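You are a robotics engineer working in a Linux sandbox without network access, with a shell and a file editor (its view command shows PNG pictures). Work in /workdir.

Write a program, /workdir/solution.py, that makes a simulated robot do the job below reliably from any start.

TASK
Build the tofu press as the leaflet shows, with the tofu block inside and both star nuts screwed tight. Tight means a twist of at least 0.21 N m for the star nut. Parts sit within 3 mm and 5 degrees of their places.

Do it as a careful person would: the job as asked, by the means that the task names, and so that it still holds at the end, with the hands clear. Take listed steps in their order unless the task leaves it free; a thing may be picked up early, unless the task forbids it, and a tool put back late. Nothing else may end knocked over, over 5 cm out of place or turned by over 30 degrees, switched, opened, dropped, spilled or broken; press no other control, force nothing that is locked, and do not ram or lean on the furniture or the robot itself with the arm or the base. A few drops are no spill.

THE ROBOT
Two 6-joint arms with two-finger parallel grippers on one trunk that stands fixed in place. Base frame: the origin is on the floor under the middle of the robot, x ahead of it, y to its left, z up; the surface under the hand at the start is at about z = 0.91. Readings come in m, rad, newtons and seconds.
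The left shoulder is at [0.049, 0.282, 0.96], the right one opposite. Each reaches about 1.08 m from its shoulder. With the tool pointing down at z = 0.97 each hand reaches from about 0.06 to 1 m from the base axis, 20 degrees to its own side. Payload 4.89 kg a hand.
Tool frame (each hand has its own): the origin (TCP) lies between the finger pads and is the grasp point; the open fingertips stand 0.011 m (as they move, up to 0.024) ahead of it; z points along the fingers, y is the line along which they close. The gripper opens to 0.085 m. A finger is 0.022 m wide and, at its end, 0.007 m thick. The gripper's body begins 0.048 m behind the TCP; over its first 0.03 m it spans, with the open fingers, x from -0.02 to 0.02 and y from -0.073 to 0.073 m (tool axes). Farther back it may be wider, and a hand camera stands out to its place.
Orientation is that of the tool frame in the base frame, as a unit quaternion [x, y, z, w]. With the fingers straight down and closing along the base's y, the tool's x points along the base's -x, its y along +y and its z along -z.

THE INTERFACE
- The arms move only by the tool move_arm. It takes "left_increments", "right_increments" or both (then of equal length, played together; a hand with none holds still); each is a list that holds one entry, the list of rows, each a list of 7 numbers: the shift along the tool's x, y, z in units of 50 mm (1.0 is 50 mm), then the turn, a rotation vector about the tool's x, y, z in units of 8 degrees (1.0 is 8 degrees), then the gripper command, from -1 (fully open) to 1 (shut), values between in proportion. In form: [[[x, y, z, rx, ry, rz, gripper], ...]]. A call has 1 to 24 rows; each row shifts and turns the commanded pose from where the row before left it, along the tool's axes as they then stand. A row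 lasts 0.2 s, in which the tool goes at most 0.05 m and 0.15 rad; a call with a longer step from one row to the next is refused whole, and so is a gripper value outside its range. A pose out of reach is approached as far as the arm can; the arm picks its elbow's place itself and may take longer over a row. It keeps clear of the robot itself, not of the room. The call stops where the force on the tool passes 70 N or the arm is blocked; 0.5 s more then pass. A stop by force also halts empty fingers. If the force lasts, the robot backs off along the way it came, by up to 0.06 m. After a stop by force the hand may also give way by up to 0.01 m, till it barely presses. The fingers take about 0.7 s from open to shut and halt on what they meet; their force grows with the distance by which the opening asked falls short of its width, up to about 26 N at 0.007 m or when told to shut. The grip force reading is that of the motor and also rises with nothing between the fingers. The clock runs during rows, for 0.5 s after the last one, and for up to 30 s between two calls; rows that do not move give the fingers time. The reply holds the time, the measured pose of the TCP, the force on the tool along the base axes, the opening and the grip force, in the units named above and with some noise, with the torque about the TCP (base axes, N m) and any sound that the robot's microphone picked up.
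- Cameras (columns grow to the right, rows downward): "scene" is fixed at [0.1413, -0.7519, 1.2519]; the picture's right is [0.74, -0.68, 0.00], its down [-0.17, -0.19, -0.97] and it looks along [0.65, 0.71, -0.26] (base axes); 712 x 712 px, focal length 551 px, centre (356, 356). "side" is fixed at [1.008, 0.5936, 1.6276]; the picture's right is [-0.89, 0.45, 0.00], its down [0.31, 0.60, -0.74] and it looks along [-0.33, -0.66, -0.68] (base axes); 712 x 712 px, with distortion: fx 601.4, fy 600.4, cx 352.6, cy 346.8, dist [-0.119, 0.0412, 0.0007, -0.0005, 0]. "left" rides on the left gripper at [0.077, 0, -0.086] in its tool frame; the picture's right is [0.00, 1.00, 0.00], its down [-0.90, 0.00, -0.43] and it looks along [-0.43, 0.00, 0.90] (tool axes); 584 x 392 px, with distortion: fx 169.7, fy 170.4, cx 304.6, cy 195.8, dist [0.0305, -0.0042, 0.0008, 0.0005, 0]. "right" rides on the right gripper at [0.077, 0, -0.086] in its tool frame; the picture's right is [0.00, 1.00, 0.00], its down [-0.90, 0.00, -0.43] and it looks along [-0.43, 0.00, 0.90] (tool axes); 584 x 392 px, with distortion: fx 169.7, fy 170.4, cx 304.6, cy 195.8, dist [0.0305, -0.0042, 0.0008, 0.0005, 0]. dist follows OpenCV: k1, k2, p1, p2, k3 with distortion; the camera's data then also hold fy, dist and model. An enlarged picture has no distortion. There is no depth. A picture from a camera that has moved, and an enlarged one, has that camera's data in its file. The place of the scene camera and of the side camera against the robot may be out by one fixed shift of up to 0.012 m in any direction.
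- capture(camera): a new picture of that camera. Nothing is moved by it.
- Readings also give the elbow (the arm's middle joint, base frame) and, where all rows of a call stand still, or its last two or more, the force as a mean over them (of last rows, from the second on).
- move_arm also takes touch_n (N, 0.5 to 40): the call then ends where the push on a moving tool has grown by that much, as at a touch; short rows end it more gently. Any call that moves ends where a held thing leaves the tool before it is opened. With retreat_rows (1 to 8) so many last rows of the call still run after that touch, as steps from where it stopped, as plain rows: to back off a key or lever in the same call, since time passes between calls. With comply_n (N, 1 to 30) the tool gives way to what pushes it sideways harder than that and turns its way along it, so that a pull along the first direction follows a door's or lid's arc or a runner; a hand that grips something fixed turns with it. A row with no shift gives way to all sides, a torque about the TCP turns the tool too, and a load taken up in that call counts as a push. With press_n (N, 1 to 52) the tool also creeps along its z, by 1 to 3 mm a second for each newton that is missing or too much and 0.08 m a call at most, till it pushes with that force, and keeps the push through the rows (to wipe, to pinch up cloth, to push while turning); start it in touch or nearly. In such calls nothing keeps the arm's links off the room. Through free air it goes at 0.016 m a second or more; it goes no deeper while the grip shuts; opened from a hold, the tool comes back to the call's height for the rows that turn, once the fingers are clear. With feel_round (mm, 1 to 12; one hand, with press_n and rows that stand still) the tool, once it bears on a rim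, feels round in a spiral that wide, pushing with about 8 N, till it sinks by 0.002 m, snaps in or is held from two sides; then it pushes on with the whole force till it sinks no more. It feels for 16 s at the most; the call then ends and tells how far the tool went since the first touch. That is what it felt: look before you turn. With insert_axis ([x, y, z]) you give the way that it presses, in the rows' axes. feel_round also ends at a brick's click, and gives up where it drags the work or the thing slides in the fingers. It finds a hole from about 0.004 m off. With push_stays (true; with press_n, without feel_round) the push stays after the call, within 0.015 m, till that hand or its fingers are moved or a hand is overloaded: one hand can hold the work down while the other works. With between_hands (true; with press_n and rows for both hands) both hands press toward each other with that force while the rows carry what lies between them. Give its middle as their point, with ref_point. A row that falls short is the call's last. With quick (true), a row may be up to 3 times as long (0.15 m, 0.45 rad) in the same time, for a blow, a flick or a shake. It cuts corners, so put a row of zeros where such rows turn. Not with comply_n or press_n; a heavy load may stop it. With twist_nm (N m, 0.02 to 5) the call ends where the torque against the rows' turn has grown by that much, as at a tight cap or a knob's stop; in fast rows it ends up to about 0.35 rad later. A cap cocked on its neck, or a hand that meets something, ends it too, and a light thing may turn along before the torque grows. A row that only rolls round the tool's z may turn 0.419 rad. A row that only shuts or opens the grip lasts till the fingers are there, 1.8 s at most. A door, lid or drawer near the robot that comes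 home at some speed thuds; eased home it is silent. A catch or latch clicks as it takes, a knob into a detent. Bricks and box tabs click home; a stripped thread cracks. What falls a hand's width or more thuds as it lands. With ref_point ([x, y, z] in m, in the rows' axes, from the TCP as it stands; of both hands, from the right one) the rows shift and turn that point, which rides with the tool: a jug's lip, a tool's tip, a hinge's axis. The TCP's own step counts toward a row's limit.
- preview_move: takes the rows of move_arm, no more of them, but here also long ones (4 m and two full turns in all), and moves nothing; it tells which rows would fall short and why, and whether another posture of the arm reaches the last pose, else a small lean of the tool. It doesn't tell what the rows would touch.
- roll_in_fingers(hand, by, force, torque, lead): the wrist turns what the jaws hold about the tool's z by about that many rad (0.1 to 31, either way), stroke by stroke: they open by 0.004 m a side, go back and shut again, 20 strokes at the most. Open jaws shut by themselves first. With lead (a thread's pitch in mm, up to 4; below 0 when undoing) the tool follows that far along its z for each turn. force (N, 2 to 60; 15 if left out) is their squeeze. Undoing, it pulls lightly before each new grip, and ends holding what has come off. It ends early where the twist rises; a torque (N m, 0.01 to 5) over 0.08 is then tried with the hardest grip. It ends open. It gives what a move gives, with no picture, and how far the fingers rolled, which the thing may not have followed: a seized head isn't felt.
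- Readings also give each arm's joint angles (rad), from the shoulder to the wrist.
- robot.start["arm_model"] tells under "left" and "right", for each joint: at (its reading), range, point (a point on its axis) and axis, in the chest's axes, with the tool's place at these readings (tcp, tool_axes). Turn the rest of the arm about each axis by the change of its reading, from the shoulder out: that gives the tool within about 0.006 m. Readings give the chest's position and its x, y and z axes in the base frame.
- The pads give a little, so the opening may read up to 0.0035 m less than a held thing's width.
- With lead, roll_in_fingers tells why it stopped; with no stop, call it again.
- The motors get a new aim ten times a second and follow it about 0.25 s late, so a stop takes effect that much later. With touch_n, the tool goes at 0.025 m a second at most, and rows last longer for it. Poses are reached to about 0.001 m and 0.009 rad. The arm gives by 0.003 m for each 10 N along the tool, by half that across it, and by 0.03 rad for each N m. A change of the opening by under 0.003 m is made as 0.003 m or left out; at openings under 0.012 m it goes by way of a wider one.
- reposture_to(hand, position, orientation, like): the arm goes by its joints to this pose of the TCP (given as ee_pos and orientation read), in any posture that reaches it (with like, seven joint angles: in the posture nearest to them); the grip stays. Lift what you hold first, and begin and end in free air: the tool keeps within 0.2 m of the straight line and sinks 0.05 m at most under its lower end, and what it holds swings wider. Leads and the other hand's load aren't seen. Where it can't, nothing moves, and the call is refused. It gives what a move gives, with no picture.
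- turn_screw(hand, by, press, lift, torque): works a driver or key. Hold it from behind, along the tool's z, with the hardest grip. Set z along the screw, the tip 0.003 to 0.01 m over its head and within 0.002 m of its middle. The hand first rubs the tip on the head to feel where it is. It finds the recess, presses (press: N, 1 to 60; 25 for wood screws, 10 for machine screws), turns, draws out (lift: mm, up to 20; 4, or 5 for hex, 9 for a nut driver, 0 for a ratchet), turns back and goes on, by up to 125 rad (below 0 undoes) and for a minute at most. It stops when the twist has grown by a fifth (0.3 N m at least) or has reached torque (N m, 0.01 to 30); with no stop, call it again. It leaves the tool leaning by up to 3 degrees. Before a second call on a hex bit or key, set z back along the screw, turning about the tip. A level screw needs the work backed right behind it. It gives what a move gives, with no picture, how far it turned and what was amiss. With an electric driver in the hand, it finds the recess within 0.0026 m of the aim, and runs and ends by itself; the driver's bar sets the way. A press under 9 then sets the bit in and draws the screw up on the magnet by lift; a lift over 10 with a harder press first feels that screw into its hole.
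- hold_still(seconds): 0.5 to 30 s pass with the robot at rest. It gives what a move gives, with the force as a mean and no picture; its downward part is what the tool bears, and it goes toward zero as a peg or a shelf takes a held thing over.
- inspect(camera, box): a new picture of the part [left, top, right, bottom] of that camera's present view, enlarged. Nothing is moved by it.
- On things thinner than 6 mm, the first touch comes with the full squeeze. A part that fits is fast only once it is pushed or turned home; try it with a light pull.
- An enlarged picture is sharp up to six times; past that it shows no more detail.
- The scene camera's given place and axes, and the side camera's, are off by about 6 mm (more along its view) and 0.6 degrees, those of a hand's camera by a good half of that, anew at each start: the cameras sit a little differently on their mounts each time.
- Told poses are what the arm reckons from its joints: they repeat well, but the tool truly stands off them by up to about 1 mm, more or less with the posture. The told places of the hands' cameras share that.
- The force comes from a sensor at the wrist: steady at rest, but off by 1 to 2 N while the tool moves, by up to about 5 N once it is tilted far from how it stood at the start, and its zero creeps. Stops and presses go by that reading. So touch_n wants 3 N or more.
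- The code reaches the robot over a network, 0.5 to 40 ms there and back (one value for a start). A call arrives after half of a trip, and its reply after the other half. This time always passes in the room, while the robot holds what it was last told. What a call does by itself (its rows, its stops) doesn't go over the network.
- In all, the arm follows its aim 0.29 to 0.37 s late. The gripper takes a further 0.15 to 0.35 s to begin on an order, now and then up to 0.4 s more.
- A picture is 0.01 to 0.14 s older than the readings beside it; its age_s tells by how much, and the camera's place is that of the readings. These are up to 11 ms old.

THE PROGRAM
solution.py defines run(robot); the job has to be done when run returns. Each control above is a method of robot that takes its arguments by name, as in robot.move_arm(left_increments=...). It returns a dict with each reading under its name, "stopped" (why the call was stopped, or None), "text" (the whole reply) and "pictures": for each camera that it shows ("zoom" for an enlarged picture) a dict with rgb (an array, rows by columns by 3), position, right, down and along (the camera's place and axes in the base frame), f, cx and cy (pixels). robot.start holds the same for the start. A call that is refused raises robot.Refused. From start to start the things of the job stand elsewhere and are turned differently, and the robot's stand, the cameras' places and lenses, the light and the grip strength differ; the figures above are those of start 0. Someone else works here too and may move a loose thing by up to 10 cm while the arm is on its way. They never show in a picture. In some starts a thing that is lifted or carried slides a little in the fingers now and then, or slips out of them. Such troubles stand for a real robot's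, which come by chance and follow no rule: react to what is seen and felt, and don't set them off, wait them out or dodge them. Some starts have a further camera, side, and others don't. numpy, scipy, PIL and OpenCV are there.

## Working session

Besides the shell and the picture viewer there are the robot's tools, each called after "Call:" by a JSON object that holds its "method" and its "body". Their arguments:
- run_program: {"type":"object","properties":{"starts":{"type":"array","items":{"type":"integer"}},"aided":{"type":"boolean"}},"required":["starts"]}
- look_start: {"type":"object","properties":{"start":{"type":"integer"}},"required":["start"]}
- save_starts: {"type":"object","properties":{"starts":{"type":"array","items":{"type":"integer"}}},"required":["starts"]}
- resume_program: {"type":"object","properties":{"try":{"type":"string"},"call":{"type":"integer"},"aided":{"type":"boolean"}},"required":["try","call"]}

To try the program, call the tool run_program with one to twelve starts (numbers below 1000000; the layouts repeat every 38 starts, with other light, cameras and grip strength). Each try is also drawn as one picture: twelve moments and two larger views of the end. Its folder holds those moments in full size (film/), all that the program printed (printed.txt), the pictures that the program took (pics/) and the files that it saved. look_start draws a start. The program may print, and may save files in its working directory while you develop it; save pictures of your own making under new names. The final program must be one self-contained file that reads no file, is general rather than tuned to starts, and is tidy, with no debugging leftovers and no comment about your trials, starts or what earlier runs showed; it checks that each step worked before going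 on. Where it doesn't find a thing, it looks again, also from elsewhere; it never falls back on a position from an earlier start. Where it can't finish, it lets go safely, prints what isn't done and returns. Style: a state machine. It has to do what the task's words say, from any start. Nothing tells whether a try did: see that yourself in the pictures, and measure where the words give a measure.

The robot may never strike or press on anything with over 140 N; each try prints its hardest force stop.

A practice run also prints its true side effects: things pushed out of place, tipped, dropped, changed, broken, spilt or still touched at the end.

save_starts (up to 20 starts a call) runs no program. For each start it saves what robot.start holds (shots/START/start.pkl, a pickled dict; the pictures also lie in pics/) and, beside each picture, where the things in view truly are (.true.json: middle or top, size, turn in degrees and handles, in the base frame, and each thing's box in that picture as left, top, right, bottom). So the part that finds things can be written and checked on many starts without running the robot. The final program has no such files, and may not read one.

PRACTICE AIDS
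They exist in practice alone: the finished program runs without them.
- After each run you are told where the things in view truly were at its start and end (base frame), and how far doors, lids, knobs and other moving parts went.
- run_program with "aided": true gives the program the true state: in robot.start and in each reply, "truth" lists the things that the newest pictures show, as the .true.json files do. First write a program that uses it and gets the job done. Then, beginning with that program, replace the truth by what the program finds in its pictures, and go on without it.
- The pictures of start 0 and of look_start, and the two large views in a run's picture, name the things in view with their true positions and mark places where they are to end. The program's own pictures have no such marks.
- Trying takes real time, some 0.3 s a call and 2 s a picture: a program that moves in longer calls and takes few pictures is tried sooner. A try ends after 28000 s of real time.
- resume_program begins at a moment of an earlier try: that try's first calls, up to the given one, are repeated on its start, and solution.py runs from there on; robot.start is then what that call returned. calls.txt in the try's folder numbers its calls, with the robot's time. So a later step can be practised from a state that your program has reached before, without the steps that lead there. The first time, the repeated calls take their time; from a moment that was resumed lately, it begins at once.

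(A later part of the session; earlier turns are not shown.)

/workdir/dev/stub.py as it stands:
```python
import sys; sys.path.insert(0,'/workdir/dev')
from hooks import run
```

```bash
cd /workdir; cat src/d_arm.py src/e_scene.py
```

```text
from b_parts import *  # build:drop


# ---------------------------------------------------------------------------
# The arms
# ---------------------------------------------------------------------------

OPENING = 85 * MM
ROW_TIME = 0.2
ROW_SHIFT = 50 * MM
ROW_TURN = 8 * DEG
MAX_ROWS = 24
FAST, CARRY, SLOW, CREEP = 0.22, 0.14, 0.025, 0.008
TOUCH = 5
DEADBAND = np.r_[[0.7 * MM] * 3, [0.4 * DEG] * 3]
HEADROOM = COUNTER + 0.16
TRANSIT = HEADROOM + 0.06


class Trouble(Exception):
    """A step did not come out as it should; perhaps a thing is not where it was."""

    def __init__(self, message, thing=None):
        super().__init__(message)
        self.thing = thing


def downward(azimuth, tilt=0.0):
    """A tool pointing down with its x along the azimuth, the fingers leaning that way by the tilt."""
    return turn(z=azimuth) @ turn(x=math.pi) @ turn(y=tilt)


def fingertip(gap):
    """How far the fingertips stand ahead of the TCP at this opening."""
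    return math.sqrt(0.0575 ** 2 - (gap / 2 - 0.0057) ** 2) - 0.033


@functools.lru_cache(maxsize=256)
def hand_shape(gap):
    """The bulk of the fingers, their links, the palm and the cameras in the tool frame."""
    shape = Shape()
    h, tip = gap / 2 / MM, fingertip(gap) / MM
    heel, knuckle = (h + 7, tip - 44), (h + 25, tip - 50.5)
    elbow = np.array([55, -63]) + gap / OPENING * np.array([7, -24])
    links = [((h + 8, tip - 15), (h + 14, tip - 46), 13.5), ((12.7, -77), heel, 19.5),
             (knuckle, elbow, 13.5), (elbow, (30.6, -83), 13.5)]
    for side in (turn(), turn(z=math.pi)):
        shape.bulk((-11, 11), (h, h + 7.5), (tip - 38, tip), side)
        for start, end, depth in links:
            y, z = np.subtract(end, start)
            frame = side @ shift(0, start[0] * MM, start[1] * MM) @ turn(x=math.atan2(z, y))
            shape.bulk((-depth, depth), (-5, math.hypot(y, z) + 5), (-6.5, 6.5), frame)
    shape.bulk((-30, 30), (-42.5, 42.5), (-100, -65)).bulk((30, 40), (-20, 20), (-100, -65))
    shape.bulk((-40, 40), (-42.5, 42.5), (-260, -100))
    return shape.bulk((-60, -35), (-22, 22), (-110, -70)).bulk((35, 100), (-22, 22), (-115, -72))


def angle_about(axis, a, b):
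    return math.atan2(np.cross(a, b) @ axis, a @ b - (a @ axis) * (b @ axis))


class Kinematics:
    """Closed-form joint angles of one arm, in the posture that it starts in."""

    def __init__(self, model, chest):
        used = [0, 1, 3, 4, 5, 6]
        self.start = np.array(model["at"])[used]
        self.range = np.array(model["range"])[used]
        self.point = np.array(model["point"])[used] + chest
        self.axis = unit(np.array(model["axis"])[used])
        self.tool = np.array(model["tool_axes"]).T
        self.hand = (model["tcp"] + chest - self.point[4]) @ self.tool[:, 2]
        self.offset = (self.point[4] - self.point[0]) @ self.axis[1]
        self.link = (self.point[5] - self.point[4]) @ self.axis[4]
        self.upper, self.fore = (v - self.axis[1] * (v @ self.axis[1])
                                 for v in np.diff(self.point[1:4], axis=0))
        self.branch = np.sign(np.cross(self.tool[:, 2], self.axis[1]) @ self.axis[4])

    def _wrist(self, T):
        wrist = T[:3, 3] - self.hand * T[:3, 2] - self.point[0]
        swing = math.atan2(wrist[1], wrist[0]) - math.asin(np.clip(self.offset / norm(wrist[:2]), -1, 1))
        normal = np.array([-math.sin(swing), math.cos(swing), 0.0])
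        fifth = self.branch * unit(np.cross(T[:3, 2], normal))
        wrist = wrist - self.link * fifth
        return wrist - normal * (wrist @ normal), normal, fifth

    def slack(self, T):
        """How much farther the arm could stretch at this pose; below zero it is out of reach."""
        return norm(self.upper) + norm(self.fore) - norm(self._wrist(T)[0])

    def _elbow(self, wrist, normal):
        a, b = norm(self.upper), norm(self.fore)
        d = min(norm(wrist), a + b)
        rise = math.acos(np.clip((a * a + d * d - b * b) / (2 * a * d), -1, 1))
        return a * Rotation.from_rotvec(-rise * normal).apply(unit(wrist))

    def links(self, T):
        """The boxes of the upper arm, the forearm and the wrist with the tool at this pose."""
        wrist, normal, fifth = self._wrist(T)
        elbow, aside = self._elbow(wrist, normal), self.offset * normal
        boxes = []
        for a, b in ((aside, elbow + aside), (elbow, wrist), (wrist + aside, wrist + aside + self.link * fifth)):
            axes = np.stack([unit(b - a), normal, np.cross(unit(b - a), normal)], 1)
            boxes.append((pose(self.point[0] + (a + b) / 2, axes), np.array([norm(b - a) / 2, 0, 0]) + 55 * MM))
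        return boxes

    def joints(self, T):
        wrist, normal, fifth = self._wrist(T)
        upper = self._elbow(wrist, normal)
        pairs = [(self.axis[1], normal), (self.upper, upper), (self.fore, wrist - upper),
                 (self.axis[4], fifth), (self.tool[:, 2], T[:3, 2]), (self.tool[:, 0], T[:3, 0])]
        R, change = np.eye(3), []
        for axis, (was, wanted) in zip(self.axis, pairs):
            change.append(angle_about(R @ axis, R @ was, wanted))
            R = R @ turn(*axis * change[-1])[:3, :3]
        middle = self.range.mean(1)
        return middle + wrap(self.start + change - middle)

    def allows(self, T, slack=8 * MM):
        q = self.joints(T)
        room = np.minimum(q - self.range[:, 0], self.range[:, 1] - q)
        return self.slack(T) > slack and room.min() > 0.1 and abs(math.sin(q[4])) > 0.3

    def roll(self, T):
        """The last joint's angle, counted about the tool's z."""
        return self.joints(T)[5] * np.sign(self.axis[5] @ self.tool[:, 2])


class Arm:
    """Moves one arm along straight lines and keeps its latest readings."""

    def __init__(self, robot, side):
        self.robot, self.side = robot, side
        self.reading = robot.start
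        self.kinematics = Kinematics(robot.start["arm_model"][side], np.array(robot.start["chest position"]))
        self.shoulder = self.kinematics.point[0]
        self.aim = self.pose
        self.opening = OPENING

    def read(self, name):
        return np.array(self.reading[f"{self.side}_{name}"])

    @property
    def pose(self):
        return pose(self.read("ee_pos"), Rotation.from_quat(self.read("orientation")).as_matrix())

    @property
    def gap(self):
        return float(self.read("finger_gap"))

    @property
    def boxes(self):
        return hand_shape(self.gap).boxes_at(self.pose) + self.kinematics.links(self.pose)

    def within_reach(self, T, slack=10 * MM):
        """The pose, drawn toward the shoulder as far as the arm needs."""
        for _ in range(3):
            lack = max(0.0, slack - self.kinematics.slack(T))
            T = shift(*unit((self.shoulder - T[:3, 3])[:2]) * lack * 1.05) @ T
        return T

    def path(self, start, goal, speed, spin=0.68):
        """Poses one row apart on the way to the goal; the wrist rolls the way that its joint allows."""
        kinematics = self.kinematics
        line = goal[:3, 3] - start[:3, 3]
        axis = np.cross(start[:3, 2], goal[:3, 2])
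        lean = unit(axis) * math.atan2(norm(axis), start[:3, 2] @ goal[:3, 2])

        def leaning(s):
            return pose(start[:3, 3] + s * line, turn(*s * lean)[:3, :3] @ start[:3, :3])

        rolls = np.unwrap([kinematics.roll(leaning(s)) for s in np.linspace(0, 1, 5)])
        roll = heading(inv(leaning(1.0)) @ goal)
        roll += 2 * math.pi * round((kinematics.roll(goal) - rolls[-1] - roll) / (2 * math.pi))
        count = math.ceil(max(norm(line) / speed, math.hypot(norm(lean), roll) / spin) / ROW_TIME - 1e-6)
        pace = np.r_[0.4, np.ones(count), 0.4] if count > 1 else np.ones(1)
        poses = [leaning(s) @ turn(z=s * roll) for s in np.cumsum(pace) / pace.sum()]
        least = min(kinematics.slack(start), kinematics.slack(goal), 10 * MM)
        return [self.within_reach(T, least) for T in poses[:-1]] + [goal]

    def play(self, poses, **options):
        """Send the poses as rows. Tells why the arm stopped early, if it did."""
        grip = 1 - 2 * self.opening / OPENING
        for k in range(0, len(poses), MAX_ROWS):
            rows, aim = [], self.aim
            for T in poses[k:k + MAX_ROWS]:
                step, aim = untwist(inv(aim) @ T), T
                rows.append([*(step[:3] / ROW_SHIFT).tolist(), *(step[3:] / ROW_TURN).tolist(), grip])
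            self.reading = self.robot.move_arm(**{f"{self.side}_increments": [rows]}, **options)
            error = untwist(inv(aim) @ self.pose)
            astray = norm(error[:3]) > 10 * MM or norm(error[3:]) > 4 * DEG
            stopped = self.reading["stopped"] or ("the arm fell short" if astray else None)
            slack = 0.0 if stopped or "press_n" in options else np.clip(0.7 * error, -DEADBAND, DEADBAND)
            self.aim = aim @ twist(error - slack)
            if stopped:
                return stopped
        return None

    def move(self, *goals, speed=FAST, spin=0.68):
        """Go through the goals in turn; anything that stops the arm is a trouble."""
        legs = zip((self.aim,) + goals, goals)
        stopped = self.play([T for start, goal in legs for T in self.path(start, goal, speed, spin)])
        if stopped:
            raise Trouble(stopped)

    def feel(self, goal, speed, force=TOUCH):
        """Go toward the goal till something is touched. Tells whether the arm was stopped."""
        return bool(self.play(self.path(self.aim, goal, speed, 0.15), touch_n=force))

    def lift(self, height, speed=FAST):
        if height > 0:
            self.move(self.within_reach(shift(z=height) @ self.aim, 3 * MM), speed=speed)

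    def back(self, distance):
        self.move(self.within_reach(self.aim @ shift(z=-distance), 3 * MM), speed=2 * SLOW)

    def travel(self, goal, level, speed=FAST):
        """Go up to the level, across, and down to the goal."""
        over = [self.within_reach(shift(z=max(0.0, level - T[2, 3])) @ T) for T in (self.aim, goal)]
        step = untwist(inv(self.aim) @ goal)
        near = norm((goal - self.aim)[:2, 3]) < 20 * MM and norm(step[3:]) < 15 * DEG
        self.move(*([] if near else over), goal, speed=speed)

    def settle(self, goal, points, tolerance):
        """Bring points that ride with the tool to where the goal puts them, as seen from above.

        The arm rounds off steps under a millimetre, so each try steps aside and comes back in one longer step.
        """
        wanted = apply(goal, points)
        for attempt in range(8):
            miss = np.linalg.norm((wanted - apply(self.pose, points))[:, :2], axis=1).max()
            if miss < tolerance * (1 + attempt / 8):
                return
            way = 0.3 + 1.7 * attempt
            aside = shift(5 * MM * math.cos(way), 5 * MM * math.sin(way), 3 * MM) @ turn(z=2 * DEG)
            stopped = self.play([about(wanted.mean(0), aside) @ goal, goal])
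            if stopped:
                raise Trouble(stopped)

    def grip(self, opening):
        self.opening = float(np.clip(opening, 0.0, OPENING))
        self.play([self.aim])

    def call(self, control, **arguments):
        """Run one of the robot's own routines with this hand. Tells why it stopped early, if it did."""
        self.reading = getattr(self.robot, control)(hand=self.side, **arguments)
        self.aim, self.opening = self.pose, self.gap
        return self.reading["stopped"]
from c_xsearch import *  # build:drop
from d_arm import *  # build:drop


# ---------------------------------------------------------------------------
# What is known of the things on the counter
# ---------------------------------------------------------------------------

class Part:
    """A thing that rests on the counter or rides on a carrier: the base, the rack or an arm.

    Its home is where it was first seen. One that has fallen keeps the views that tell how it lies.
    """

    def __init__(self, kind, T, carrier=None):
        self.kind = kind
        self.put(T, carrier)
        self.origin = (carrier, self.local)

    def put(self, T, carrier, views=()):
        self.carrier, self.views = carrier, list(views)
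        self.local = inv(carrier.pose) @ T if carrier else T

    @property
    def pose(self):
        return self.carrier.pose @ self.local if self.carrier else self.local

    @property
    def home(self):
        carrier, local = self.origin
        return carrier.pose @ local if carrier else local

    @property
    def points(self):
        return apply(self.pose, self.kind.shape.point)


def on_counter(T):
    return shift(*T[:2, 3], COUNTER) @ turn(z=heading(T))


def racked_boards():
    """The boards that a full rack holds, with their poses in it."""
    return [(kind, shift(0, y * MM, RACK_FLOOR * MM)) for kind in (LONG, SHORT) for y in RACK_SLOTS[kind.name]]


def loaded(kind, riders):
    shape = Shape().join(kind.shape, np.eye(4))
    for rider, local in riders:
        shape.join(rider.shape, local)
    return shape


class Scene:
    """All parts that have been found, and the ways to find them in a view."""

    def __init__(self):
        self.parts = []

    def first(self, kind):
        return next((part for part in self.parts if part.kind is kind), None)

    def missing(self, kinds):
        return [kind for kind in kinds if sum(part.kind is kind for part in self.parts) < max(1, len(kind.seats))]

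    def riders(self, carrier, kind=None):
        return [part for part in self.parts if part.carrier is carrier and kind in (None, part.kind)]

    def loose(self, kind):
        return [part for part in self.parts
                if part.kind is kind and (part.carrier is None or part.carrier is self.first(RACK))]

    def shape(self, part):
        return loaded(part.kind, [(rider.kind, rider.local) for rider in self.riders(part)])

    def others(self, part):
        return [other for other in self.parts if part is None or part not in (other, other.carrier)]

    def boxes(self, without=None):
        return [box for part in self.others(without) for box in part.kind.shape.boxes_at(part.pose)]

    def points(self, without=None):
        return np.vstack([part.points for part in self.others(without)] or [np.zeros((0, 3))])

    def measure(self, views, part, reach, sigma=FLAT, **options):
        """Fit a part and its riders to the views, starting from where it is believed to be."""
        return fit(views, self.shape(part), part.pose, self.boxes(part), reach, sigma, **options)

    def scan(self, view, kinds):
        """Look all over the view for these kinds, and move or add the parts that it shows."""
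        sightings = []
        for kind in kinds:
            known = self.first(kind) if kind in (BASE, RACK) else None
            shape = self.shape(known) if known else loaded(kind, racked_boards() if kind is RACK else [])
            rest = shift(z=COUNTER + (DISH_FLOOR * MM if kind is TOFU else 0))
            for guess in candidates(view, shape, rest, kind.colours, 2 * math.pi if known else kind.period, 4):
                ways = [guess, guess @ turn(z=math.pi)] if known or kind is RACK else [guess]
                result = max((fit([view], shape, T) for T in ways), key=lambda result: result.support)
                if (result.support > kind.proof and result.firm > 0.7 * kind.proof and result.seen > 0.6
                        and view.tint(shape, result.pose, [], kind.colours) > 0.3):
                    sightings.append((result.support, kind, result.pose))
        fresh = []
        for _, kind, T in sorted(sightings, key=lambda sighting: -sighting[0]):
            stale = [part for part in self.loose(kind) if part not in fresh]
            taken = [box for part in self.parts if part not in stale and part.carrier not in stale
                     for box in part.kind.shape.boxes_at(part.pose)]
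            if clearance(lattice(kind.shape.boxes_at(T), (-0.8, -0.4, 0, 0.4, 0.8)), taken) < -MM:
                continue
            nearest = min(stale, key=lambda part: norm((part.pose - T)[:2, 3]), default=None)
            room = self.missing([kind])
            moved = nearest and norm((nearest.pose - T)[:2, 3]) > 25 * MM
            if nearest and not (room and moved):
                nearest.origin = (None, T) if moved else nearest.origin
                nearest.put(T, None)
                fresh.append(nearest)
            elif room:
                fresh.append(self.add(kind, T))
        return fresh

    def add(self, kind, T):
        part = Part(kind, T)
        self.parts.append(part)
        if kind is RACK:
            self.parts += [Part(board, T @ local, part) for board, local in racked_boards()]
        if kind is TOFU:
            self.parts.append(Part(DISH, on_counter(T)))
        return part


# ---------------------------------------------------------------------------
# The cameras
# ---------------------------------------------------------------------------

def told_pose(picture):
    axes = np.stack([picture["right"], picture["down"], picture["along"]], 1)
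    return pose(picture["position"], Rotation.from_matrix(axes).as_matrix())


class Camera:
    def __init__(self, robot, name):
        picture = robot.start["pictures"][name]
        self.robot, self.name, self.told = robot, name, told_pose(picture)
        self.f, self.centre = picture["f"], np.array([picture["cx"], picture["cy"]])
        self.size = np.array(np.shape(picture["rgb"])[1::-1])

    def zoom(self, T, points, margin):
        """An enlarged picture that frames the points, the camera standing at this pose."""
        local = apply(inv(T), points)
        pixels = (local[:, :2] / np.maximum(local[:, 2:], 20 * MM) * self.f + self.centre).clip(0, self.size)
        half = np.minimum(np.maximum(np.ptp(pixels, axis=0) / 2 + margin, self.size / 12 + 1), self.size / 2)
        middle = ((pixels.min(0) + pixels.max(0)) / 2).clip(half, self.size - half)
        box = np.r_[middle - half, middle + half].astype(int).tolist()
        return self.robot.inspect(camera=self.name, box=box)["pictures"]["zoom"]


class FixedCamera(Camera):
    """The scene camera. It is brought into line with a thing that a hand's camera has placed."""

    ERROR = np.r_[[12 * MM] * 3, [0.7 * DEG] * 3]

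    def __init__(self, robot):
        super().__init__(robot, "scene")
        self.pose, self.aligned = self.told, False

    def look(self, points, blinds):
        return View(self.zoom(self.pose, points, 8 if self.aligned else 25), self.pose, blinds)

    def align(self, view, shape, T, boxes):
        """Move the view's camera so that it shows the shape at this pose. Tells whether that worked."""
        pivot = pose(30 * MM * UP, (inv(T) @ view.camera)[:3, :3])
        stages = [(3 * MM, self.ERROR / 6)] if self.aligned else [(25 * MM, self.ERROR), (3 * MM, self.ERROR)]
        for reach, sigma in stages:
            result = fit([view], shape, T, boxes, reach, sigma, pivot)
            view.camera = T @ inv(result.pose) @ view.camera
        self.aligned = result.support > 0.5 and result.seen > 0.3
        self.pose = view.camera if self.aligned else self.told
        return self.aligned


class HandCamera(Camera):
    """A hand's camera and what has been learnt of how it truly sits on its mount."""

    MOUNT_ERROR = np.r_[[3 * MM] * 3, [0.4 * DEG] * 3]
    ARM_ERROR = np.r_[[0.3 * MM] * 3, [0.05 * DEG] * 3]

    def __init__(self, arm):
        super().__init__(arm.robot, arm.side)
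        self.arm, self.calibrated = arm, False
        self.nominal = self.mount = inv(arm.pose) @ self.told

    def look(self, points, margin=8):
        """An enlarged view of those of the points that the hand does not hide."""
        camera = self.arm.pose @ self.mount
        shown = ~hidden(points, camera[:3, 3], self.arm.boxes)
        picture = self.zoom(camera, points[shown] if shown.any() else points, margin)
        camera = told_pose(picture) @ inv(self.nominal) @ self.mount
        return View(picture, camera, self.arm.boxes)

    def vantage(self, target, distance, azimuth):
        """A tool pose in reach from which the camera looks at the target, as steeply as it can."""
        outward = unit((target - self.arm.shoulder) * [1, 1, 0])
        for lean in np.arange(0, 46, 7.5) * DEG:
            T = turn(*np.cross(outward, UP) * lean) @ downward(azimuth)
            T[:3, 3] = target - T[:3, :3] @ (self.mount[:3, 3] + distance * UP)
            T[2, 3] = max(T[2, 3], TRANSIT)
            if self.arm.kinematics.allows(T, 15 * MM):
                return T
        return None

    def calibrate(self, views, shape, T, boxes):
        """Learn the mount from views of one resting thing. Tells that thing's pose."""
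        tools = [view.camera @ inv(self.mount) for view in views]
        for reach in (22 * MM, 12 * MM, 6 * MM, 2 * MM, 1 * MM):
            sightings = []
            for view, tool in zip(views, tools):
                view.camera = tool @ self.mount
                result = fit([view], shape, T, boxes, reach, LOOSE)
                if result.support > 0.35:
                    spread = np.linalg.inv(result.information + np.diag(LOOSE ** -2)) + np.diag(self.ARM_ERROR ** 2)
                    sightings.append((tool, inv(view.camera) @ result.pose, np.linalg.cholesky(np.linalg.inv(spread))))
            if len(sightings) < 2:
                raise Trouble(f"the {self.arm.side} camera could not be calibrated")

            def solution(p, start=T):
                return self.nominal @ twist(p[:6] * self.MOUNT_ERROR), start @ shift(*p[6:8]) @ turn(z=p[8])

            def residuals(p):
                mount, T = solution(p)
                return np.concatenate([p[:6]] + [untwist(inv(T) @ tool @ mount @ seen) @ root
                                                 for tool, seen, root in sightings])

            self.mount, T = solution(least_squares(residuals, np.zeros(9), x_scale="jac", loss="soft_l1").x)
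        if any(fit([view], shape, T, boxes, MM, FLAT / 200).firm < 0.35 for view in views):
            raise Trouble("the views of the base do not agree")
        self.calibrated = True
        return T
```

```bash
cd /workdir; cat src/f_plan.py src/b_parts.py
```

```text
from e_scene import *  # build:drop


# ---------------------------------------------------------------------------
# Choosing how to take hold
# ---------------------------------------------------------------------------

HOVER = 3.5 * MM
OPEN_BY, RELEASE_BY = 12 * MM, 6 * MM
STAND_OFF = 30 * MM
STEEPEST = 56 * DEG
HANDS_APART = 3 * MM

Hold = collections.namedtuple("Hold", "cost arm tool width")
Plan = collections.namedtuple("Plan", "cost arm tool width seat")
Pull = collections.namedtuple("Pull", "cost thing handle hold step angle")
Drag = collections.namedtuple("Drag", "cost arm tool step")
Rescue = collections.namedtuple("Rescue", "cost first second meeting")


def holds(kind, arms):
    """The ways to hold a kind of part: the tool's pose in the part's frame, at a cost."""
    grip = kind.grip
    for arm, spin, offset, tilt in itertools.product(arms, kind.turns, grip.offsets, grip.tilts):
        tool = (spin @ shift(offset * MM, 0, grip.height * MM) @ downward(0, tilt * DEG)
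                @ shift(z=-fingertip(grip.width * MM)))
        cost = grip.offsets.index(offset) + grip.tilts.index(tilt) + 3 * arms.index(arm)
        yield Hold(cost, arm, tool, grip.width * MM)


def pinches(kind, arms):
    """All ways to get a kind of part between the pads, from any side."""
    faces = [(spin @ turn(), width * MM) for spin in kind.turns[:len(kind.turns) // 2]
             for width in (kind.grip.width, *kind.grip.others)] + [(turn(x=math.pi / 2), kind.size[2])]
    for (face, width), angle in itertools.product(faces, range(0, 360, 15)):
        frame = shift(*kind.middle) @ face @ turn(y=angle * DEG)
        x, y, z = apply(inv(frame), kind.shape.point).T
        for offset in (0, -15, 15, -30, 30, -42, 42):
            pads = [z[(np.abs(x - offset * MM) < 7 * MM) & (np.abs(y - side * width / 2) < 1.1 * MM)] for side in (-1, 1)]
            for depth, cost in ((14, 0), (8.5, 1), (6, 3)) if min(map(len, pads)) else ():
                tool = frame @ shift(offset * MM, 0, max(map(min, pads)) + depth * MM - fingertip(width))
                for arm, spin in itertools.product(arms, (turn(), turn(z=math.pi))):
                    yield Hold(cost + abs(offset) / 15, arm, tool @ spin, width)


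def backed(kind, hold, margin):
    """The tool's pose in the part's frame, drawn back from a hold till the fingertips are clear by the margin."""
    x, _, z = apply(inv(hold.tool), kind.shape.point).T
    return hold.tool @ shift(z=z[np.abs(x) < 15 * MM].min() - fingertip(hold.width) - margin)


def lean(T):
    """How far a tool is from pointing straight down."""
    return math.acos(np.clip(-T[2, 2], -1, 1))


def first_lift(kind):
    """How far a part has to go straight up to come free."""
    return kind.size[2] + 6 * MM if kind in (LONG, SHORT) else 20 * MM


def lowest_carry(kind):
    """How far down on the base the fingers can take a part: those that it fills the mould with stay outside."""
    seat = kind.seats[0][2, 3]
    return max(seat, (WALL_TOP + 2 - kind.grip.height) * MM) if kind in (GRID, TOFU) else seat


def at_seat(kind, plan, base):
    """The tool's pose at which a plan lets go of the part."""
    return base @ shift(z=lowest_carry(kind) - plan.seat[2, 3]) @ plan.seat @ plan.tool


def cheapest(options):
    return sorted((option for option in options if option.cost < math.inf), key=lambda option: option.cost)


def dearer(option, cost):
    return option._replace(cost=option.cost + cost)


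def slid(pull, share=1.0):
    """The move that a thing has made after this share of a pull."""
    return about(pull.thing.pose[:3, 3], shift(*pull.step * share) @ turn(z=pull.angle * share))


class Planner:
    """Picks an arm and a hold that reach and keep the hand clear, both where a part is and where it goes."""

    def __init__(self, scene, arms):
        self.scene, self.shoulders = scene, np.array([arm.shoulder for arm in arms])
        self.kit = self.fore = None
        self.random, self.whim = np.random.default_rng(0), 0

    def note_kit(self):
        """Nothing unknown stands between the robot and the parts that were seen."""
        points = self.scene.points()
        self.kit, self.fore = hull(points), hull(np.vstack([points, self.shoulders]))

    def reach_cost(self, arm, T, lift):
        slack = min(arm.kinematics.slack(T), arm.kinematics.slack(shift(z=lift) @ T))
        return max(0.0, 30 * MM - slack) / (8 * MM) if slack > 6 * MM else math.inf

    def room_cost(self, arm, T, gap, points):
        """The cost of the hand standing at a pose, from what it comes near."""
        if not arm.kinematics.allows(T, 0):
            return math.inf
        boxes = hand_shape(gap).boxes_at(T)
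        corners = lattice(boxes)
        room = clearance(points[np.linalg.norm(points - T[:3, 3], axis=1) < 0.2], boxes)
        if room < 0 or corners[:, 2].min() < COUNTER + MM:
            return math.inf
        beyond = outside(self.fore, corners[corners[:, 2] < TRANSIT])
        return max(0.0, 5 * MM - room) / MM + max(0.0, beyond - 25 * MM) / (5 * MM) + self.whim * self.random.random()

    def placings(self, part, seats, arms, base):
        """The plans whose arm reaches the seat with the base at this pose, the cheapest first."""
        kind, plans = part.kind, []
        for hold, (rank, seat) in itertools.product(holds(kind, arms), enumerate(seats)):
            for plan in (Plan(*hold, seat @ spin) for spin in kind.turns):
                lift = kind.entry + 2 * HOVER - lowest_carry(kind)
                plans.append(dearer(plan, 3 * rank + self.reach_cost(plan.arm, at_seat(kind, plan, base), lift)))
        return cheapest(plans)

    def plan(self, part, seats, arms, moved=None, move=np.eye(4)):
        """The best plan for a part, or None. The rack or the base may be thought of as moved."""
        base = self.scene.first(BASE)
        place = (move if moved is base else np.eye(4)) @ base.pose
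        start = (move if moved and moved is part.carrier else np.eye(4)) @ part.pose
        points = np.vstack([apply(move, other.points) if moved and moved in (other, other.carrier) else other.points
                            for other in self.scene.others(part)])
        plans = [dearer(plan, self.reach_cost(plan.arm, start @ plan.tool, first_lift(part.kind)))
                 for plan in self.placings(part, seats, arms, place) if lean(start @ plan.tool) < STEEPEST]
        best = Plan(math.inf, None, None, None, None)
        for plan in cheapest(plans):
            if plan.cost >= best.cost:
                break
            low = at_seat(part.kind, plan, place)
            cost = plan.cost + self.room_cost(plan.arm, low, plan.width + RELEASE_BY, points)
            if cost < best.cost:
                cost += self.room_cost(plan.arm, start @ plan.tool, plan.width + OPEN_BY, points)
                cost += abs(plan.arm.kinematics.roll(low) - plan.arm.kinematics.roll(start @ plan.tool)) / 3
            if cost < best.cost:
                best = plan._replace(cost=cost)
        return best if best.arm else None

    def pull(self, part, seats, arms):
        """The least slide of the rack or the base that gives a plan for the part, or None."""
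        things = [self.scene.first(BASE)] + ([part.carrier] if part.carrier else [])
        pulls = []
        for thing in things:
            toward = self.shoulders.mean(0) - thing.pose[:3, 3]
            angles = (0, -12, 12, -24, 24) if thing.kind is RACK else (0,)
            for swing, length, angle in itertools.product(range(-60, 61, 20), (15, 25, 35, 44), angles):
                step = turn(z=swing * DEG)[:3, :3] @ unit(toward * [1, 1, 0]) * length * MM
                pulls.append(Pull((length + abs(angle)) / 6, thing, None, None, step, angle * DEG))
        best = Pull(math.inf, *[None] * 5)
        for pull in cheapest(pulls):
            if pull.cost >= best.cost:
                break
            if not self.can_slide(pull):
                continue
            plan = self.plan(part, seats, arms, pull.thing, slid(pull))
            if plan and pull.cost + plan.cost < best.cost:
                handle, hold = self.handle(pull, arms)
                if handle:
                    best = pull._replace(cost=pull.cost + plan.cost, handle=handle, hold=hold)
        return best if best.thing else None

    def can_slide(self, pull):
        """Whether a slide stays near the thing's first place, off the other parts and within the kit."""
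        thing = pull.thing
        total = slid(pull) @ thing.pose
        if norm((total - thing.home)[:2, 3]) > 45 * MM or abs(heading(inv(thing.home) @ total)) > 25 * DEG:
            return False
        outline = [(thing.pose, thing.kind.size / 2)]
        points = self.scene.points(thing) * [1, 1, 0] + COUNTER * UP
        least = min(clearance(points, outline), 3 * MM)
        return (all(clearance(apply(inv(slid(pull, share)), points), outline) >= least for share in (0.3, 0.6, 1))
                and outside(self.fore, apply(slid(pull), lattice(outline))) < 8 * MM)

    def handle(self, pull, arms):
        """The part by which a thing is best slid, and the hold on it."""
        thing = pull.thing
        handles = self.scene.riders(thing, BAR) or [thing] if thing.kind is BASE else self.scene.riders(thing)
        best = (math.inf, None, None)
        for handle in handles:
            points = np.vstack([part.points for part in self.scene.parts if part is not handle])
            for hold in holds(handle.kind, arms):
                T = handle.pose @ hold.tool
                cost = (hold.cost + norm((T - thing.pose)[:2, 3]) / (20 * MM)
                        + self.reach_cost(hold.arm, T, 40 * MM) + self.reach_cost(hold.arm, slid(pull) @ T, 40 * MM))
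                if cost < best[0] and abs(hold.arm.kinematics.roll(T)) + abs(pull.angle) < 2.85:
                    cost += self.room_cost(hold.arm, T, hold.width + OPEN_BY, points)
                    best = (cost, handle, hold) if cost < best[0] else best
        return best[1:]

    def setting(self, part, hold):
        """The cost of setting a held part down upright at its home, and the tool's pose for it."""
        points = self.scene.points(part)
        options = [(math.inf, None)]
        if clearance(points, part.kind.shape.boxes_at(shift(z=2 * MM) @ part.home)) > -MM:
            for T in (part.home @ spin @ hold.tool for spin in part.kind.turns):
                if lean(T) < STEEPEST:
                    cost = lean(T) / (12 * DEG) + self.reach_cost(hold.arm, T, 30 * MM)
                    options.append((cost + self.room_cost(hold.arm, T, hold.width + RELEASE_BY, points), T))
        return min(options, key=lambda option: option[0])

    def pickings(self, part, arms):
        """The pinches that get at a part as it lies, the cheapest first."""
        kind, options = part.kind, []
        points, relief = self.scene.points(part), Relief(self.scene.boxes(part))
        for hold in pinches(kind, arms):
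            T, gap = part.pose @ hold.tool, hold.width + OPEN_BY
            cost = lean(T) / (12 * DEG) + self.reach_cost(hold.arm, T, 25 * MM) if lean(T) < STEEPEST else math.inf
            if (cost < math.inf and relief.gap(lattice(hand_shape(gap).boxes_at(T), (-1, 0, 1))) > 1.2 * MM
                    and clearance(kind.shape.point, hand_shape(hold.width + 2 * MM).boxes_at(hold.tool)) > 0):
                cost += self.room_cost(hold.arm, T, gap, points)
                cost += self.room_cost(hold.arm, part.pose @ backed(kind, hold, STAND_OFF), gap, points) / 4
                options.append(dearer(hold, cost))
        return cheapest(options)

    def rescue(self, part, seats, arms):
        """How to right a part that lies wrong: by setting it down upright, or by handing it to the other hand."""
        kind, points, base = part.kind, self.scene.points(part), self.scene.first(BASE).pose
        firsts = self.pickings(part, arms)
        if kind in (LONG, SHORT):
            options = []
            seconds = [dearer(plan, self.room_cost(plan.arm, at_seat(kind, plan, base), plan.width + RELEASE_BY, points))
                       for plan in self.placings(part, seats, arms, base)]
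        else:
            options = [Rescue(hold.cost + self.setting(part, hold)[0], hold, None, None) for hold in firsts]
            seconds = [dearer(hold, 8 + self.setting(part, hold)[0]) for hold in holds(kind, arms)]
        best = min(options + [Rescue(math.inf, None, None, None)], key=lambda option: option.cost)
        pairs = [Rescue(first.cost + second.cost + 30 * max(0.0, -first.tool[:3, 2] @ second.tool[:3, 2]) ** 3,
                        first, second, None)
                 for first, second in itertools.product(firsts, seconds) if first.arm is not second.arm]
        for pair in cheapest(pairs)[:6000]:
            if pair.cost >= best.cost - 1:
                break
            pair = dearer(pair, self.crowding(kind, pair.first, pair.second))
            if pair.cost < best.cost - 1:
                best = min([best] + self.meetings(pair), key=lambda option: option.cost)
        return best if best.cost < math.inf else None

    @staticmethod
    def crowding(kind, first, second):
        """The cost of two hands holding one part, from how near they come to each other."""
        giver = hand_shape(first.width + RELEASE_BY).boxes_at(first.tool)
        room = math.inf
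        for gap, tool in ((second.width, second.tool), (second.width + OPEN_BY, backed(kind, second, 0))):
            taker = hand_shape(gap).boxes_at(tool)
            for a, b in ((giver, taker), (taker, giver)):
                room = min(room, clearance(lattice(a, (-1, 0, 1)), b))
                if room < HANDS_APART:
                    return math.inf
        return max(0.0, 15 * MM - room) / (2 * MM)

    def meetings(self, pair):
        """The rescue with the best pose of the part for its hand-over, over the middle of the kit; or nothing."""
        giver, taker = pair.first, pair.second
        across = unit(giver.tool[:3, 2] - taker.tool[:3, 2])
        down = giver.tool[:3, 2] + taker.tool[:3, 2] + 0.01 * taker.tool[:3, 0]
        down = unit(down - across * (down @ across))
        frame = pose((giver.tool + taker.tool)[:3, 3] / 2, np.stack([across, np.cross(down, across), down], 1))
        middle = np.mean([self.scene.first(kind).home[:3, 3] for kind in (BASE, TOFU, LID)], 0)
        way = math.atan2(*(taker.arm.shoulder - giver.arm.shoulder)[1::-1])
        for swing, roll in sorted(itertools.product((0, 20, -20, 40, -40), (0, 20, -20, 45, -45)), key=norm):
            T = shift(*middle[:2], TRANSIT + 20 * MM) @ downward(way + swing * DEG) @ turn(x=roll * DEG) @ inv(frame)
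            stances = [(hold.arm.kinematics, T @ hold.tool) for hold in (giver, taker)]
            if all(kinematics.allows(tool, 40 * MM) and abs(kinematics.roll(tool)) < 2.8 for kinematics, tool in stances):
                return [pair._replace(cost=pair.cost + norm((swing, roll)) / 20, meeting=T)]
        return []

    def drag(self, part, arms):
        """Where to press on a part that the fingers can't get at, and the slide that gives it most room; or None."""
        points, boxes = self.scene.points(part), part.kind.shape.boxes_at(part.pose)
        middle, outline = apply(part.pose, part.kind.middle), part.points[::4]
        beside = points[points[:, 2] > outline[:, 2].min() + 3 * MM]
        tree, jam = cKDTree(beside[:, :2]), min(clearance(beside, boxes), 0) - 1.5 * MM
        slides = []
        for way, length in itertools.product(np.c_[circle(1, 16), np.zeros(16)], np.arange(0, 91, 15) * MM):
            step = way * length
            if (all(clearance(beside - share * step, boxes) > jam for share in (0.25, 0.5, 0.75, 1))
                    and outside(self.kit, [middle + step]) <= max(outside(self.kit, [middle]), 5 * MM)):
                room = min(tree.query(outline[:, :2] + step[:2])[0].min(), 25 * MM)
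                slides.append(Drag((length / 8 - room) / MM + self.whim * self.random.random(), None, None, step))
        top = middle - Relief(boxes).gap(middle[None]) * UP
        for slide in cheapest(slides)[:12]:
            options = []
            for arm, azimuth, tilt in itertools.product(arms, range(0, 360, 30), (0, 20, 35)):
                T = shift(*top) @ downward(azimuth * DEG, tilt * DEG) @ shift(z=-fingertip(0))
                cost = sum(self.reach_cost(arm, U, 30 * MM) + self.room_cost(arm, U, 0, beside[beside[:, 2] > top[2]])
                           for U in (T, shift(*slide.step) @ T))
                options.append(Drag(cost + tilt / 10, arm, T, slide.step))
            if cheapest(options):
                return cheapest(options)[0]
        return None
from a_geometry import *  # build:drop


# ---------------------------------------------------------------------------
# The kit. Each part's frame lies in the middle of its underside, x along its length.
# ---------------------------------------------------------------------------

COUNTER = 0.91
DECK, GROOVE_FLOOR, GROOVE_Y, WALL_TOP = 20, 14, 34, 70
POST_X, SHOULDER, STUD_TOP = 86, 94, 114
NOTCH_X, NOTCH_DEPTH, SLOT = 50.4, 25, 10.8
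RACK_FLOOR, DISH_FLOOR = 5, 5
RACK_SLOTS = {"long board": (22, 66), "short board": (-22, -66)}


def base_shape():
    shape = Shape().prism(rounded(212, 116, 6), 3, DECK, 1)
    shape.bulk((-103, 103), (-57, 57), (0, GROOVE_FLOOR - 1)).bulk((-103, 103), (-28, 28), (0, DECK - 0.6))
    for side in (-1, 1):
        groove = rounded(136.8, SLOT, 0) + [0, side * GROOVE_Y]
        shape.prism(groove, GROOVE_FLOOR, DECK, 1, hole=True, rims=(False, True))
        shape.bulk((-103, 103), (side * 40, side * 57), (0, DECK - 0.6))
        shape.bulk((side * 69, side * 105), (-55, 55), (0, DECK - 0.6))
        post = shift(side * POST_X * MM)
        for radius, bottom, top in ((9, DECK, SHOULDER), (4, SHOULDER, STUD_TOP)):
            shape.prism(circle(radius), bottom, top, 0.8, post, rims=(False, True))
            shape.column(radius, (bottom, top - 0.6), post)
    return shape


def rack_shape():
    shape = Shape().prism(rounded(154, 164, 6), 1, 13, 1).bulk((-75, 75), (-80, 80), (0, RACK_FLOOR - 1))
    for y in (-88, -44, 0, 44, 88):
        shape.bulk((-75, 75), np.clip((y - 15.5, y + 15.5), -80, 80), (0, 12.4))
    for name, length in (("long board", 140), ("short board", 108)):
        for y in RACK_SLOTS[name]:
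            shape.prism(rounded(length, 11, 0) + [0, y], RACK_FLOOR, 13, 1, hole=True, rims=(False, True))
    return shape


def dish_shape():
    return Shape().prism(rounded(112, 80, 12), 0, 10, rims=(False, True)).bulk((-50, 50), (-35, 35), (0, DISH_FLOOR - 1))


def board_shape(length, height, notch, notches_up):
    end, a, b, low = length / 2, notch - SLOT / 2, notch + SLOT / 2, height - NOTCH_DEPTH
    half = np.array([(end, 0), (end, height), (b + 1.2, height), (b, height - 1.2), (b, low),
                     (a, low), (a, height - 1.2), (a - 1.2, height)])
    frame = turn(x=math.pi / 2) if notches_up else shift(z=height * MM) @ turn(x=-math.pi / 2)
    shape = Shape().prism(np.vstack([half, half[::-1] * [-1, 1]]), -5, 5, 1, frame)
    for left, right, top in ((-end, end, low), (-a, a, height), (b, end, height), (-end, -b, height)):
        shape.bulk((left + 0.9, right - 0.9), (0.9, top - 1), (-4.1, 4.1), frame)
    return shape


def grid_shape():
    shape = Shape().prism(rounded(88, 55, 2, 2), 0, 9, 1).bulk((-43, 43), (-26.5, 26.5), (1.2, 7.8))
    for x in range(-30, 31, 15):
        shape.prism(rounded(4, 38, 0) + [x, 0], 0, 9, 1, hole=True)
    return shape


def tofu_shape(width):
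    shape = Shape().prism(rounded(83.6, width, 2, 2), 0, 32.6, 1.2)
    return shape.bulk((-41, 41), (1 - width / 2, width / 2 - 1), (1, 32))


def lid_shape():
    shape = Shape().prism(rounded(88, 55, 2, 2), 0, 10, 1).bulk((-43, 43), (-26.5, 26.5), (0.6, 9.4))
    shape.prism(rounded(52, 22, 1.5, 2), 10, 31, 1, rims=(False, True))
    return shape.bulk((-25.3, 25.3), (-10.3, 10.3), (10, 30.3))


def bar_shape():
    shape = Shape().prism(rounded(204, 26, 8), 0, 14, 1.2).bulk((-99, 99), (-12, 12), (1.3, 12.7))
    for side in (-1, 1):
        shape.prism(circle(4.7, 16) + [side * POST_X, 0], 0, 14, 1.2, hole=True)
    return shape


def nut_shape():
    """A six-lobed knob on a boss; two of its flats face along y."""
    lobes = 15.6 + 1.63 * np.cos(np.arange(48) * math.pi / 4)
    shape = Shape().prism(circle(lobes, 48), 10, 23, 1).prism(circle(9), 0, 10)
    shape.prism(circle(4.2, 12), 0, 3, hole=True, rims=(True, False))
    return shape.column(14, (10.6, 22.4)).column(9, (0, 10))


Grip = collections.namedtuple("Grip", "width height offsets tilts others", defaults=((0,), (0,), ()))


class Kind:
    """A sort of part: its looks, the turn after which it looks the same, and how it is held and built in.

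    The proof is the share of its edges that a picture must bear out. A grip tells the width between the pads,
    the fingertips' height on the part, the offsets along it and the tilts of the hand, the best first, and the
    other widths at which the part can be pinched. The entry is the height on the base at which the part begins
    to go in, and the play is how far it may be off there. A reversible part is the same upside down.
    """

    def __init__(self, name, shape, colours, proof, period=math.pi, grip=None, seats=(), entry=0, play=0, push=8,
                 reversible=False):
        self.name, self.shape, self.colours, self.proof = name, shape, colours, proof
        self.period, self.grip, self.reversible = period, grip, reversible
        self.seats = [shift(x * MM, y * MM, z * MM) @ turn(z=yaw * DEG) for x, y, z, yaw in seats]
        self.entry, self.play, self.push = entry * MM, play * MM, push
        self.size = shape.point.max(0) * [2, 2, 1]
        self.middle = self.size[2] / 2 * UP
        self.turns = [turn(z=k * period) for k in range(round(2 * math.pi / period))]
        self.flip = about(self.middle, turn(x=math.pi))

    def shifts(self, T, other):
        """How its corners are shifted between two poses of the part, its symmetry aside."""
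        corners = lattice([(shift(*self.middle), self.size / 2)])
        return min((apply(T @ spin, corners) - apply(other, corners) for spin in self.turns), key=norm)

    def apart(self, T, other):
        return np.linalg.norm(self.shifts(T, other), axis=1).max()

    def sits(self, T, place):
        """Whether the part at this pose has come to rest at a place."""
        x, y, z = np.abs(self.shifts(T, place)).max(0)
        return z < 2.5 * MM and max(x, y) < 3 * MM + 3 * self.play


BASE = Kind("base", base_shape(), ["brown"], 0.47, grip=Grip(18, 72, (-POST_X,), (0, 15, 30)))
RACK = Kind("rack", rack_shape(), ["brown", "orange", "yellow"], 0.47, 2 * math.pi)
DISH = Kind("dish", dish_shape(), [], 1)
LONG = Kind("long board", board_shape(136, 56, NOTCH_X, True), ["orange"], 0.55,
            grip=Grip(10, 32, (0, -12, 12, -24), (20, 10, 30, 0, 38, -12)),
            seats=[(0, y, GROOVE_FLOOR, 0) for y in (-GROOVE_Y, GROOVE_Y)], entry=DECK, play=0.4)
SHORT = Kind("short board", board_shape(104, 50, GROOVE_Y, False), ["yellow"], 0.55,
             grip=Grip(10, 36, (-2.5, 0), (30, 25, 35)),
             seats=[(x, 0, DECK, 90) for x in (-NOTCH_X, NOTCH_X)], entry=WALL_TOP, play=0.4)
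GRID = Kind("drain grid", grid_shape(), ["orange"], 0.68, grip=Grip(55, 3.5, (0, -8, 8, -16), (0, 8, -8)),
            seats=[(0, 0, DECK, 0)], entry=WALL_TOP, play=0.4, reversible=True)
TOFU = Kind("tofu", tofu_shape(52), ["white"], 0.6, grip=Grip(52, 15, (0, -8), (0, 10, -10, 20)),
            seats=[(0, 0, 29, 0)], entry=WALL_TOP, play=1.0, push=3, reversible=True)
LID = Kind("lid", lid_shape(), ["orange", "yellow"], 0.58, grip=Grip(22, 15, (0, -8), (0, 10, -10, 20), (55,)),
           seats=[(0, 0, 62, 0)], entry=WALL_TOP, play=0.6, push=4)
BAR = Kind("bar", bar_shape(), ["yellow"], 0.54, grip=Grip(26, 3.5, (0, -10), (0, 10, -10)),
           seats=[(0, 0, SHOULDER, 0)], entry=STUD_TOP, play=0.5, reversible=True)
NUT = Kind("star nut", nut_shape(), ["red"], 0.6, math.pi / 3, grip=Grip(29.7, 9, others=(18,)),
           seats=[(x, 0, 108, 0) for x in (-POST_X, POST_X)], entry=STUD_TOP, play=0.5)
ON_COUNTER = [BASE, RACK, GRID, TOFU, LID, BAR, NUT]
LEAFLET = [LONG, LONG, SHORT, SHORT, GRID, TOFU, LID, BAR, NUT, NUT]
```

```bash
cd /workdir; cat dev/x3.py dev/x3a.py dev/sumlog.py dev/show.py dev/sub.py; cp dev/stub.py solution.py
```

```text
"""Drop experiment: open the fingers somewhere on the way, then take pictures."""
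import sys,os; sys.path[:0]=['/workdir/src','/workdir/dev']
import hooks
from hooks import *
K=int(os.getcwd().split('start')[-1]); rng=np.random.default_rng(K); DATA=[]
DROPS=[(0,1,2,3,7,8,9),(2,3,4,5,6,8),(4,5,6,7,8,9),(6,7,8,9)][K%4]
def drop(job,share):
    arm=job.arm; goal=arm.within_reach(job.tool_for(HEADROOM-COUNTER)); low=job.tool_for(job.kind.entry+2*HOVER)
    way=[arm.aim,arm.within_reach(shift(z=max(0,goal[2,3]-arm.aim[2,3]))@arm.aim),goal,low]
    poses=[T for a,b in zip(way,way[1:]) for T in arm.path(a,b,CARRY)]
    k=int(share*(len(poses)-1)); 
    if k>18: arm.play(poses[:k-18]); poses=poses[k-18:]; k=18
    poses=(poses+[poses[-1]]*4)[:k+4]; rows=[]; aim=arm.aim; wide=job.plan.width+4*MM
    for i,T in enumerate(poses):
        st,aim=untwist(inv(aim)@T),T
        rows.append([*(st[:3]/ROW_SHIFT).tolist(),*(st[3:]/ROW_TURN).tolist(),1-2*(wide if i>=k else arm.opening)/OPENING])
    arm.reading=arm.robot.move_arm(**{arm.side+'_increments':[rows]}); arm.aim=arm.pose; arm.opening=wide
    arm.play([arm.aim]*3)
class X(Job):
    def on_carry(s):
        if s.step not in DROPS: return Job.on_carry(s)
        share=rng.uniform(); drop(s,share); part,arm=s.part,s.arm; last=part.pose
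        part.put(last,None); s.scene.parts.remove(part); ns=[]; tr={}
        target=np.r_[last[:2,3],COUNTER]
        arm.lift(TRANSIT-arm.aim[2,3])
        for d in((0,0,0),(-.1,-.08,0),(-.08,.1,0)):
            T=s.camera.vantage(target+d,.36,math.pi)
            if T is None: continue
            arm.opening=OPENING; arm.travel(T,TRANSIT)
            ns.append(s.camera.look(target+np.c_[circle(.2),np.zeros(24)]).log['n']); tr[ns[-1]]=arm.robot.last.get('truth')
        sv=s.watcher.look(target+np.c_[circle(.18),np.arange(24)%2*.1],arm.boxes).log['n']
        DATA.append(dict(step=s.step,kind=part.kind.name,share=share,last=last,views=ns,scene=sv,aligned=s.watcher.aligned,truth=tr,
                         parts=[(p.kind.name,p.pose) for p in s.scene.parts]))
        pickle.dump(DATA,open('data.pkl','wb'))
        s.step+=1
        return State.PLAN if s.step<10 else State.DONE
    def on_recover(s):
        if s.part in s.scene.parts: s.scene.parts.remove(s.part)
        s.let_go(s.arm.gap,40*MM); s.step+=1
        return State.PLAN if s.step<10 else State.DONE
    def on_screw(s): return State.DONE
def run(robot): hooks.run(robot,X)
import sys,glob; sys.path[:0]=['/workdir/src','/workdir/dev']
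from show import *
NAMES={'long board':'long mould','short board':'short mould','drain grid':'drain grid','tofu':'tofu block','lid':'pressing lid','bar':'press bar','star nut':'star nut'}
def cases():
    for f in sorted(glob.glob('/workdir/runs/026_*/data.pkl')):
        run=f.split('/')[-2]; D=pickle.load(open(f,'rb')); V=views(run); old=[]
        for d in D:
            T=[t for tr in d['truth'].values() for t in tr or [] if t['name'].startswith(NAMES[d['kind']])]
            known=[p[:3,3] for n,p in d['parts'] if n==d['kind']]
            T=[t for t in T if not any(norm((np.array(t['centre'])-k)[:2])<.006 and t['tilt']<3 for k in known) and not any(norm(np.array(t['centre'])-o)<.006 for o in old)]
            t=min(T,key=lambda t:norm(np.array(t['centre'][:2])-d['last'][:2,3])) if T else None
            if t: old.append(np.array(t['centre']))
            yield run,d,V,t
if __name__=='__main__':
    tiles=[]
    for run,d,V,t in cases():
        if not t: print(run,d['step'],'none'); continue
        c=np.array(t['centre']); print(len(tiles),run[9:],d['step'],d['kind'],'share %.2f'%d['share'],'z',round((c[2]-.91)*1000),'tilt',t['tilt'],'foot',round((t['foot_top_z'][0]-.91)*1000),'away',round(norm((c-d['last'][:3,3])[:2])*1000))
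        view,rgb=mk(V[d['scene']]); p=view.project(c).astype(int); r=int(.085*view.f/norm(c-view.eye))
        im=cv2.resize(np.pad(rgb,((400,400),(400,400),(0,0)))[p[1]+400-r:p[1]+400+r,p[0]+400-r:p[0]+400+r],(225,225),interpolation=cv2.INTER_AREA)
        cv2.putText(im,str(len(tiles)),(4,16),0,.55,(255,255,0),2); tiles.append(im)
    save('m.png',sheet(tiles,8))
"""sumlog.py RUN : one line per step."""
import sys,glob,re
for d in sorted(glob.glob(f'/workdir/runs/{sys.argv[1]}*')):
    L=open(d+'/log.txt').read().splitlines(); steps={}; step=0; st=None
    for l in L:
        m=re.search(r'== (\w+) step (\d+) (\w+) sim ([\d.]+)',l)
        if m: st,step=m[1],int(m[2]); s=steps.setdefault(step,dict(t=float(m[4]),ev=[],n=0,al=[],held=[],hand=None,chk=0,w=[])); s['arm']=m[3][0]
        if m and st in('PULL','DRAG','RESCUE','HAND_OVER','SET_DOWN','GIVE_UP'): s['ev'].append(st)
        if not steps: continue
        s=steps[step]; sup=re.search(r'sup ([\d.]+)',l)
        if 'settle' in l: s['n']+=1
        if ' align ' in l and 'r25' not in l: s['al'].append(float(sup[1]))
        if ' watch ' in l: s['w'].append(float(sup[1]))
        if ' reckon ' in l: s['held'].append(float(sup[1]))
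        if ' on_check ' in l: s['chk']=max(s['chk'],float(sup[1]))
        if 'in hand' in l: s['hand']=[float(v) for v in re.findall(r'-?[\d.]+',l.split('in hand')[1])]
        if ' search ' in l and 'worth' in l: s['ev'].append('found '+re.sub(r'at \[.*?\] |truth [a-z ]*',' ',l.split('worth ')[1]))
        if 'INJECT' in l: s['ev'].append('inj')
        if 'PRINT' in l: s['ev'].append(l.replace('PRINT ','').replace('the commanded pose is now the measured one','')[:110])
    out=[]
    for k,s in steps.items():
        if k>9: out.append(' '.join(s['ev'])); continue
        held=[max(s['held'][i:i+2]) for i in range(0,len(s['held']),2)]
        slid=f" hand({s['hand'][0]:.0f},{s['hand'][2]:.0f},{s['hand'][4]:.0f}°)" if s['hand'] and max(abs(s['hand'][0]),abs(s['hand'][2]),abs(s['hand'][4])*1.5)>2 else ''
        low=''.join(f" {n}{min(v):.2f}" for n,v,t in(('al',s['al'],.55),('w',s['w'],.55),('held',held,.55),('chk',[s['chk']],.55)) if v and min(v)<t)
        out.append(f"{k}{s['arm']}"+(f" x{s['n']}" if s['n']!=1 else '')+slid+low+''.join(' {'+e+'}' for e in s['ev']))
    print(d.split('/')[-1],' | '.join(out),L[-1].split(']')[1])
"""show.py RUN n n n ... : draws the last fit of each thing on those views."""
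import sys,glob,pickle; sys.path[:0]=['/workdir/src','/workdir/dev']
from c_vision import *
from common import save
np.set_printoptions(suppress=True,linewidth=220,precision=2)
U=np.r_[[MM]*3,[DEG]*3]
def views(run): return pickle.load(open(glob.glob(f'/workdir/runs/{run}*/views.pkl')[0],'rb'))
def mk(v):
    pic=dict(v['pic'],rgb=cv2.imdecode(v['pic']['png'],1)); return View(pic,v['fits'][-1]['camera'] if v['fits'] else v['camera'],v['blinds']),pic['rgb']
def shape_of(f):
    s=Shape(); s.samples=f['samples'].astype(float); s.boxes=f['own']; return s
def draw(view,rgb,items,k=1.5):
    im=cv2.resize(rgb,None,fx=k,fy=k,interpolation=cv2.INTER_CUBIC)
    for shape,T,boxes in items:
        tr=Trace([view],shape,T,boxes,1*MM)
        if not len(tr.weight): continue
        w=tr.match(np.zeros(len(tr.weight)),.35*MM)[1]
        for q,s in zip((view.project(tr.points)+.5)*k-.5,w): cv2.circle(im,(int(q[0]*16),int(q[1]*16)),12,(0,255,0) if s>.4 else (255,0,255),-1,cv2.LINE_AA,4)
    return im
def sheet(ims,cols):
    H=max(i.shape[0] for i in ims); rows=[]
    for k in range(0,len(ims),cols): rows.append(np.hstack([np.pad(i,((0,H-i.shape[0]),(0,4),(0,0))) for i in ims[k:k+cols]]))
    W=max(r.shape[1] for r in rows); return np.vstack([np.pad(r,((0,4),(0,W-r.shape[1]),(0,0))) for r in rows])
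if __name__=='__main__':
    V=views(sys.argv[1]); ims=[]; ns=sys.argv[2:]; k=1 if len(ns)>4 else 1.5
    for n in ns:
        v=V[int(n)]; view,rgb=mk(v); best={}
        for f in v['fits']:
            key=(f['name'],tuple(np.round(f['result'][0][:2,3]/.025)))
            if f['caller']=='scan' and f['result'][1]<.47: continue
            if key not in best or f['result'][1]>best[key]['result'][1]: best[key]=f
        im=draw(view,rgb,[(shape_of(f),f['result'][0],f['boxes']) for f in best.values()],k)
        cv2.putText(im,n,(4,16),0,.6,(255,255,0),2); ims.append(im)
    save('m.png',sheet(ims,3 if len(ns)>4 else 2))
def sub(p,*pairs):
    p='/workdir/'+p; s=open(p).read()
    for a,b in zip(pairs[::2],pairs[1::2]):
        assert s.count(a)==1,(p,a,s.count(a)); s=s.replace(a,b)
    open(p,'w').write(s)
```

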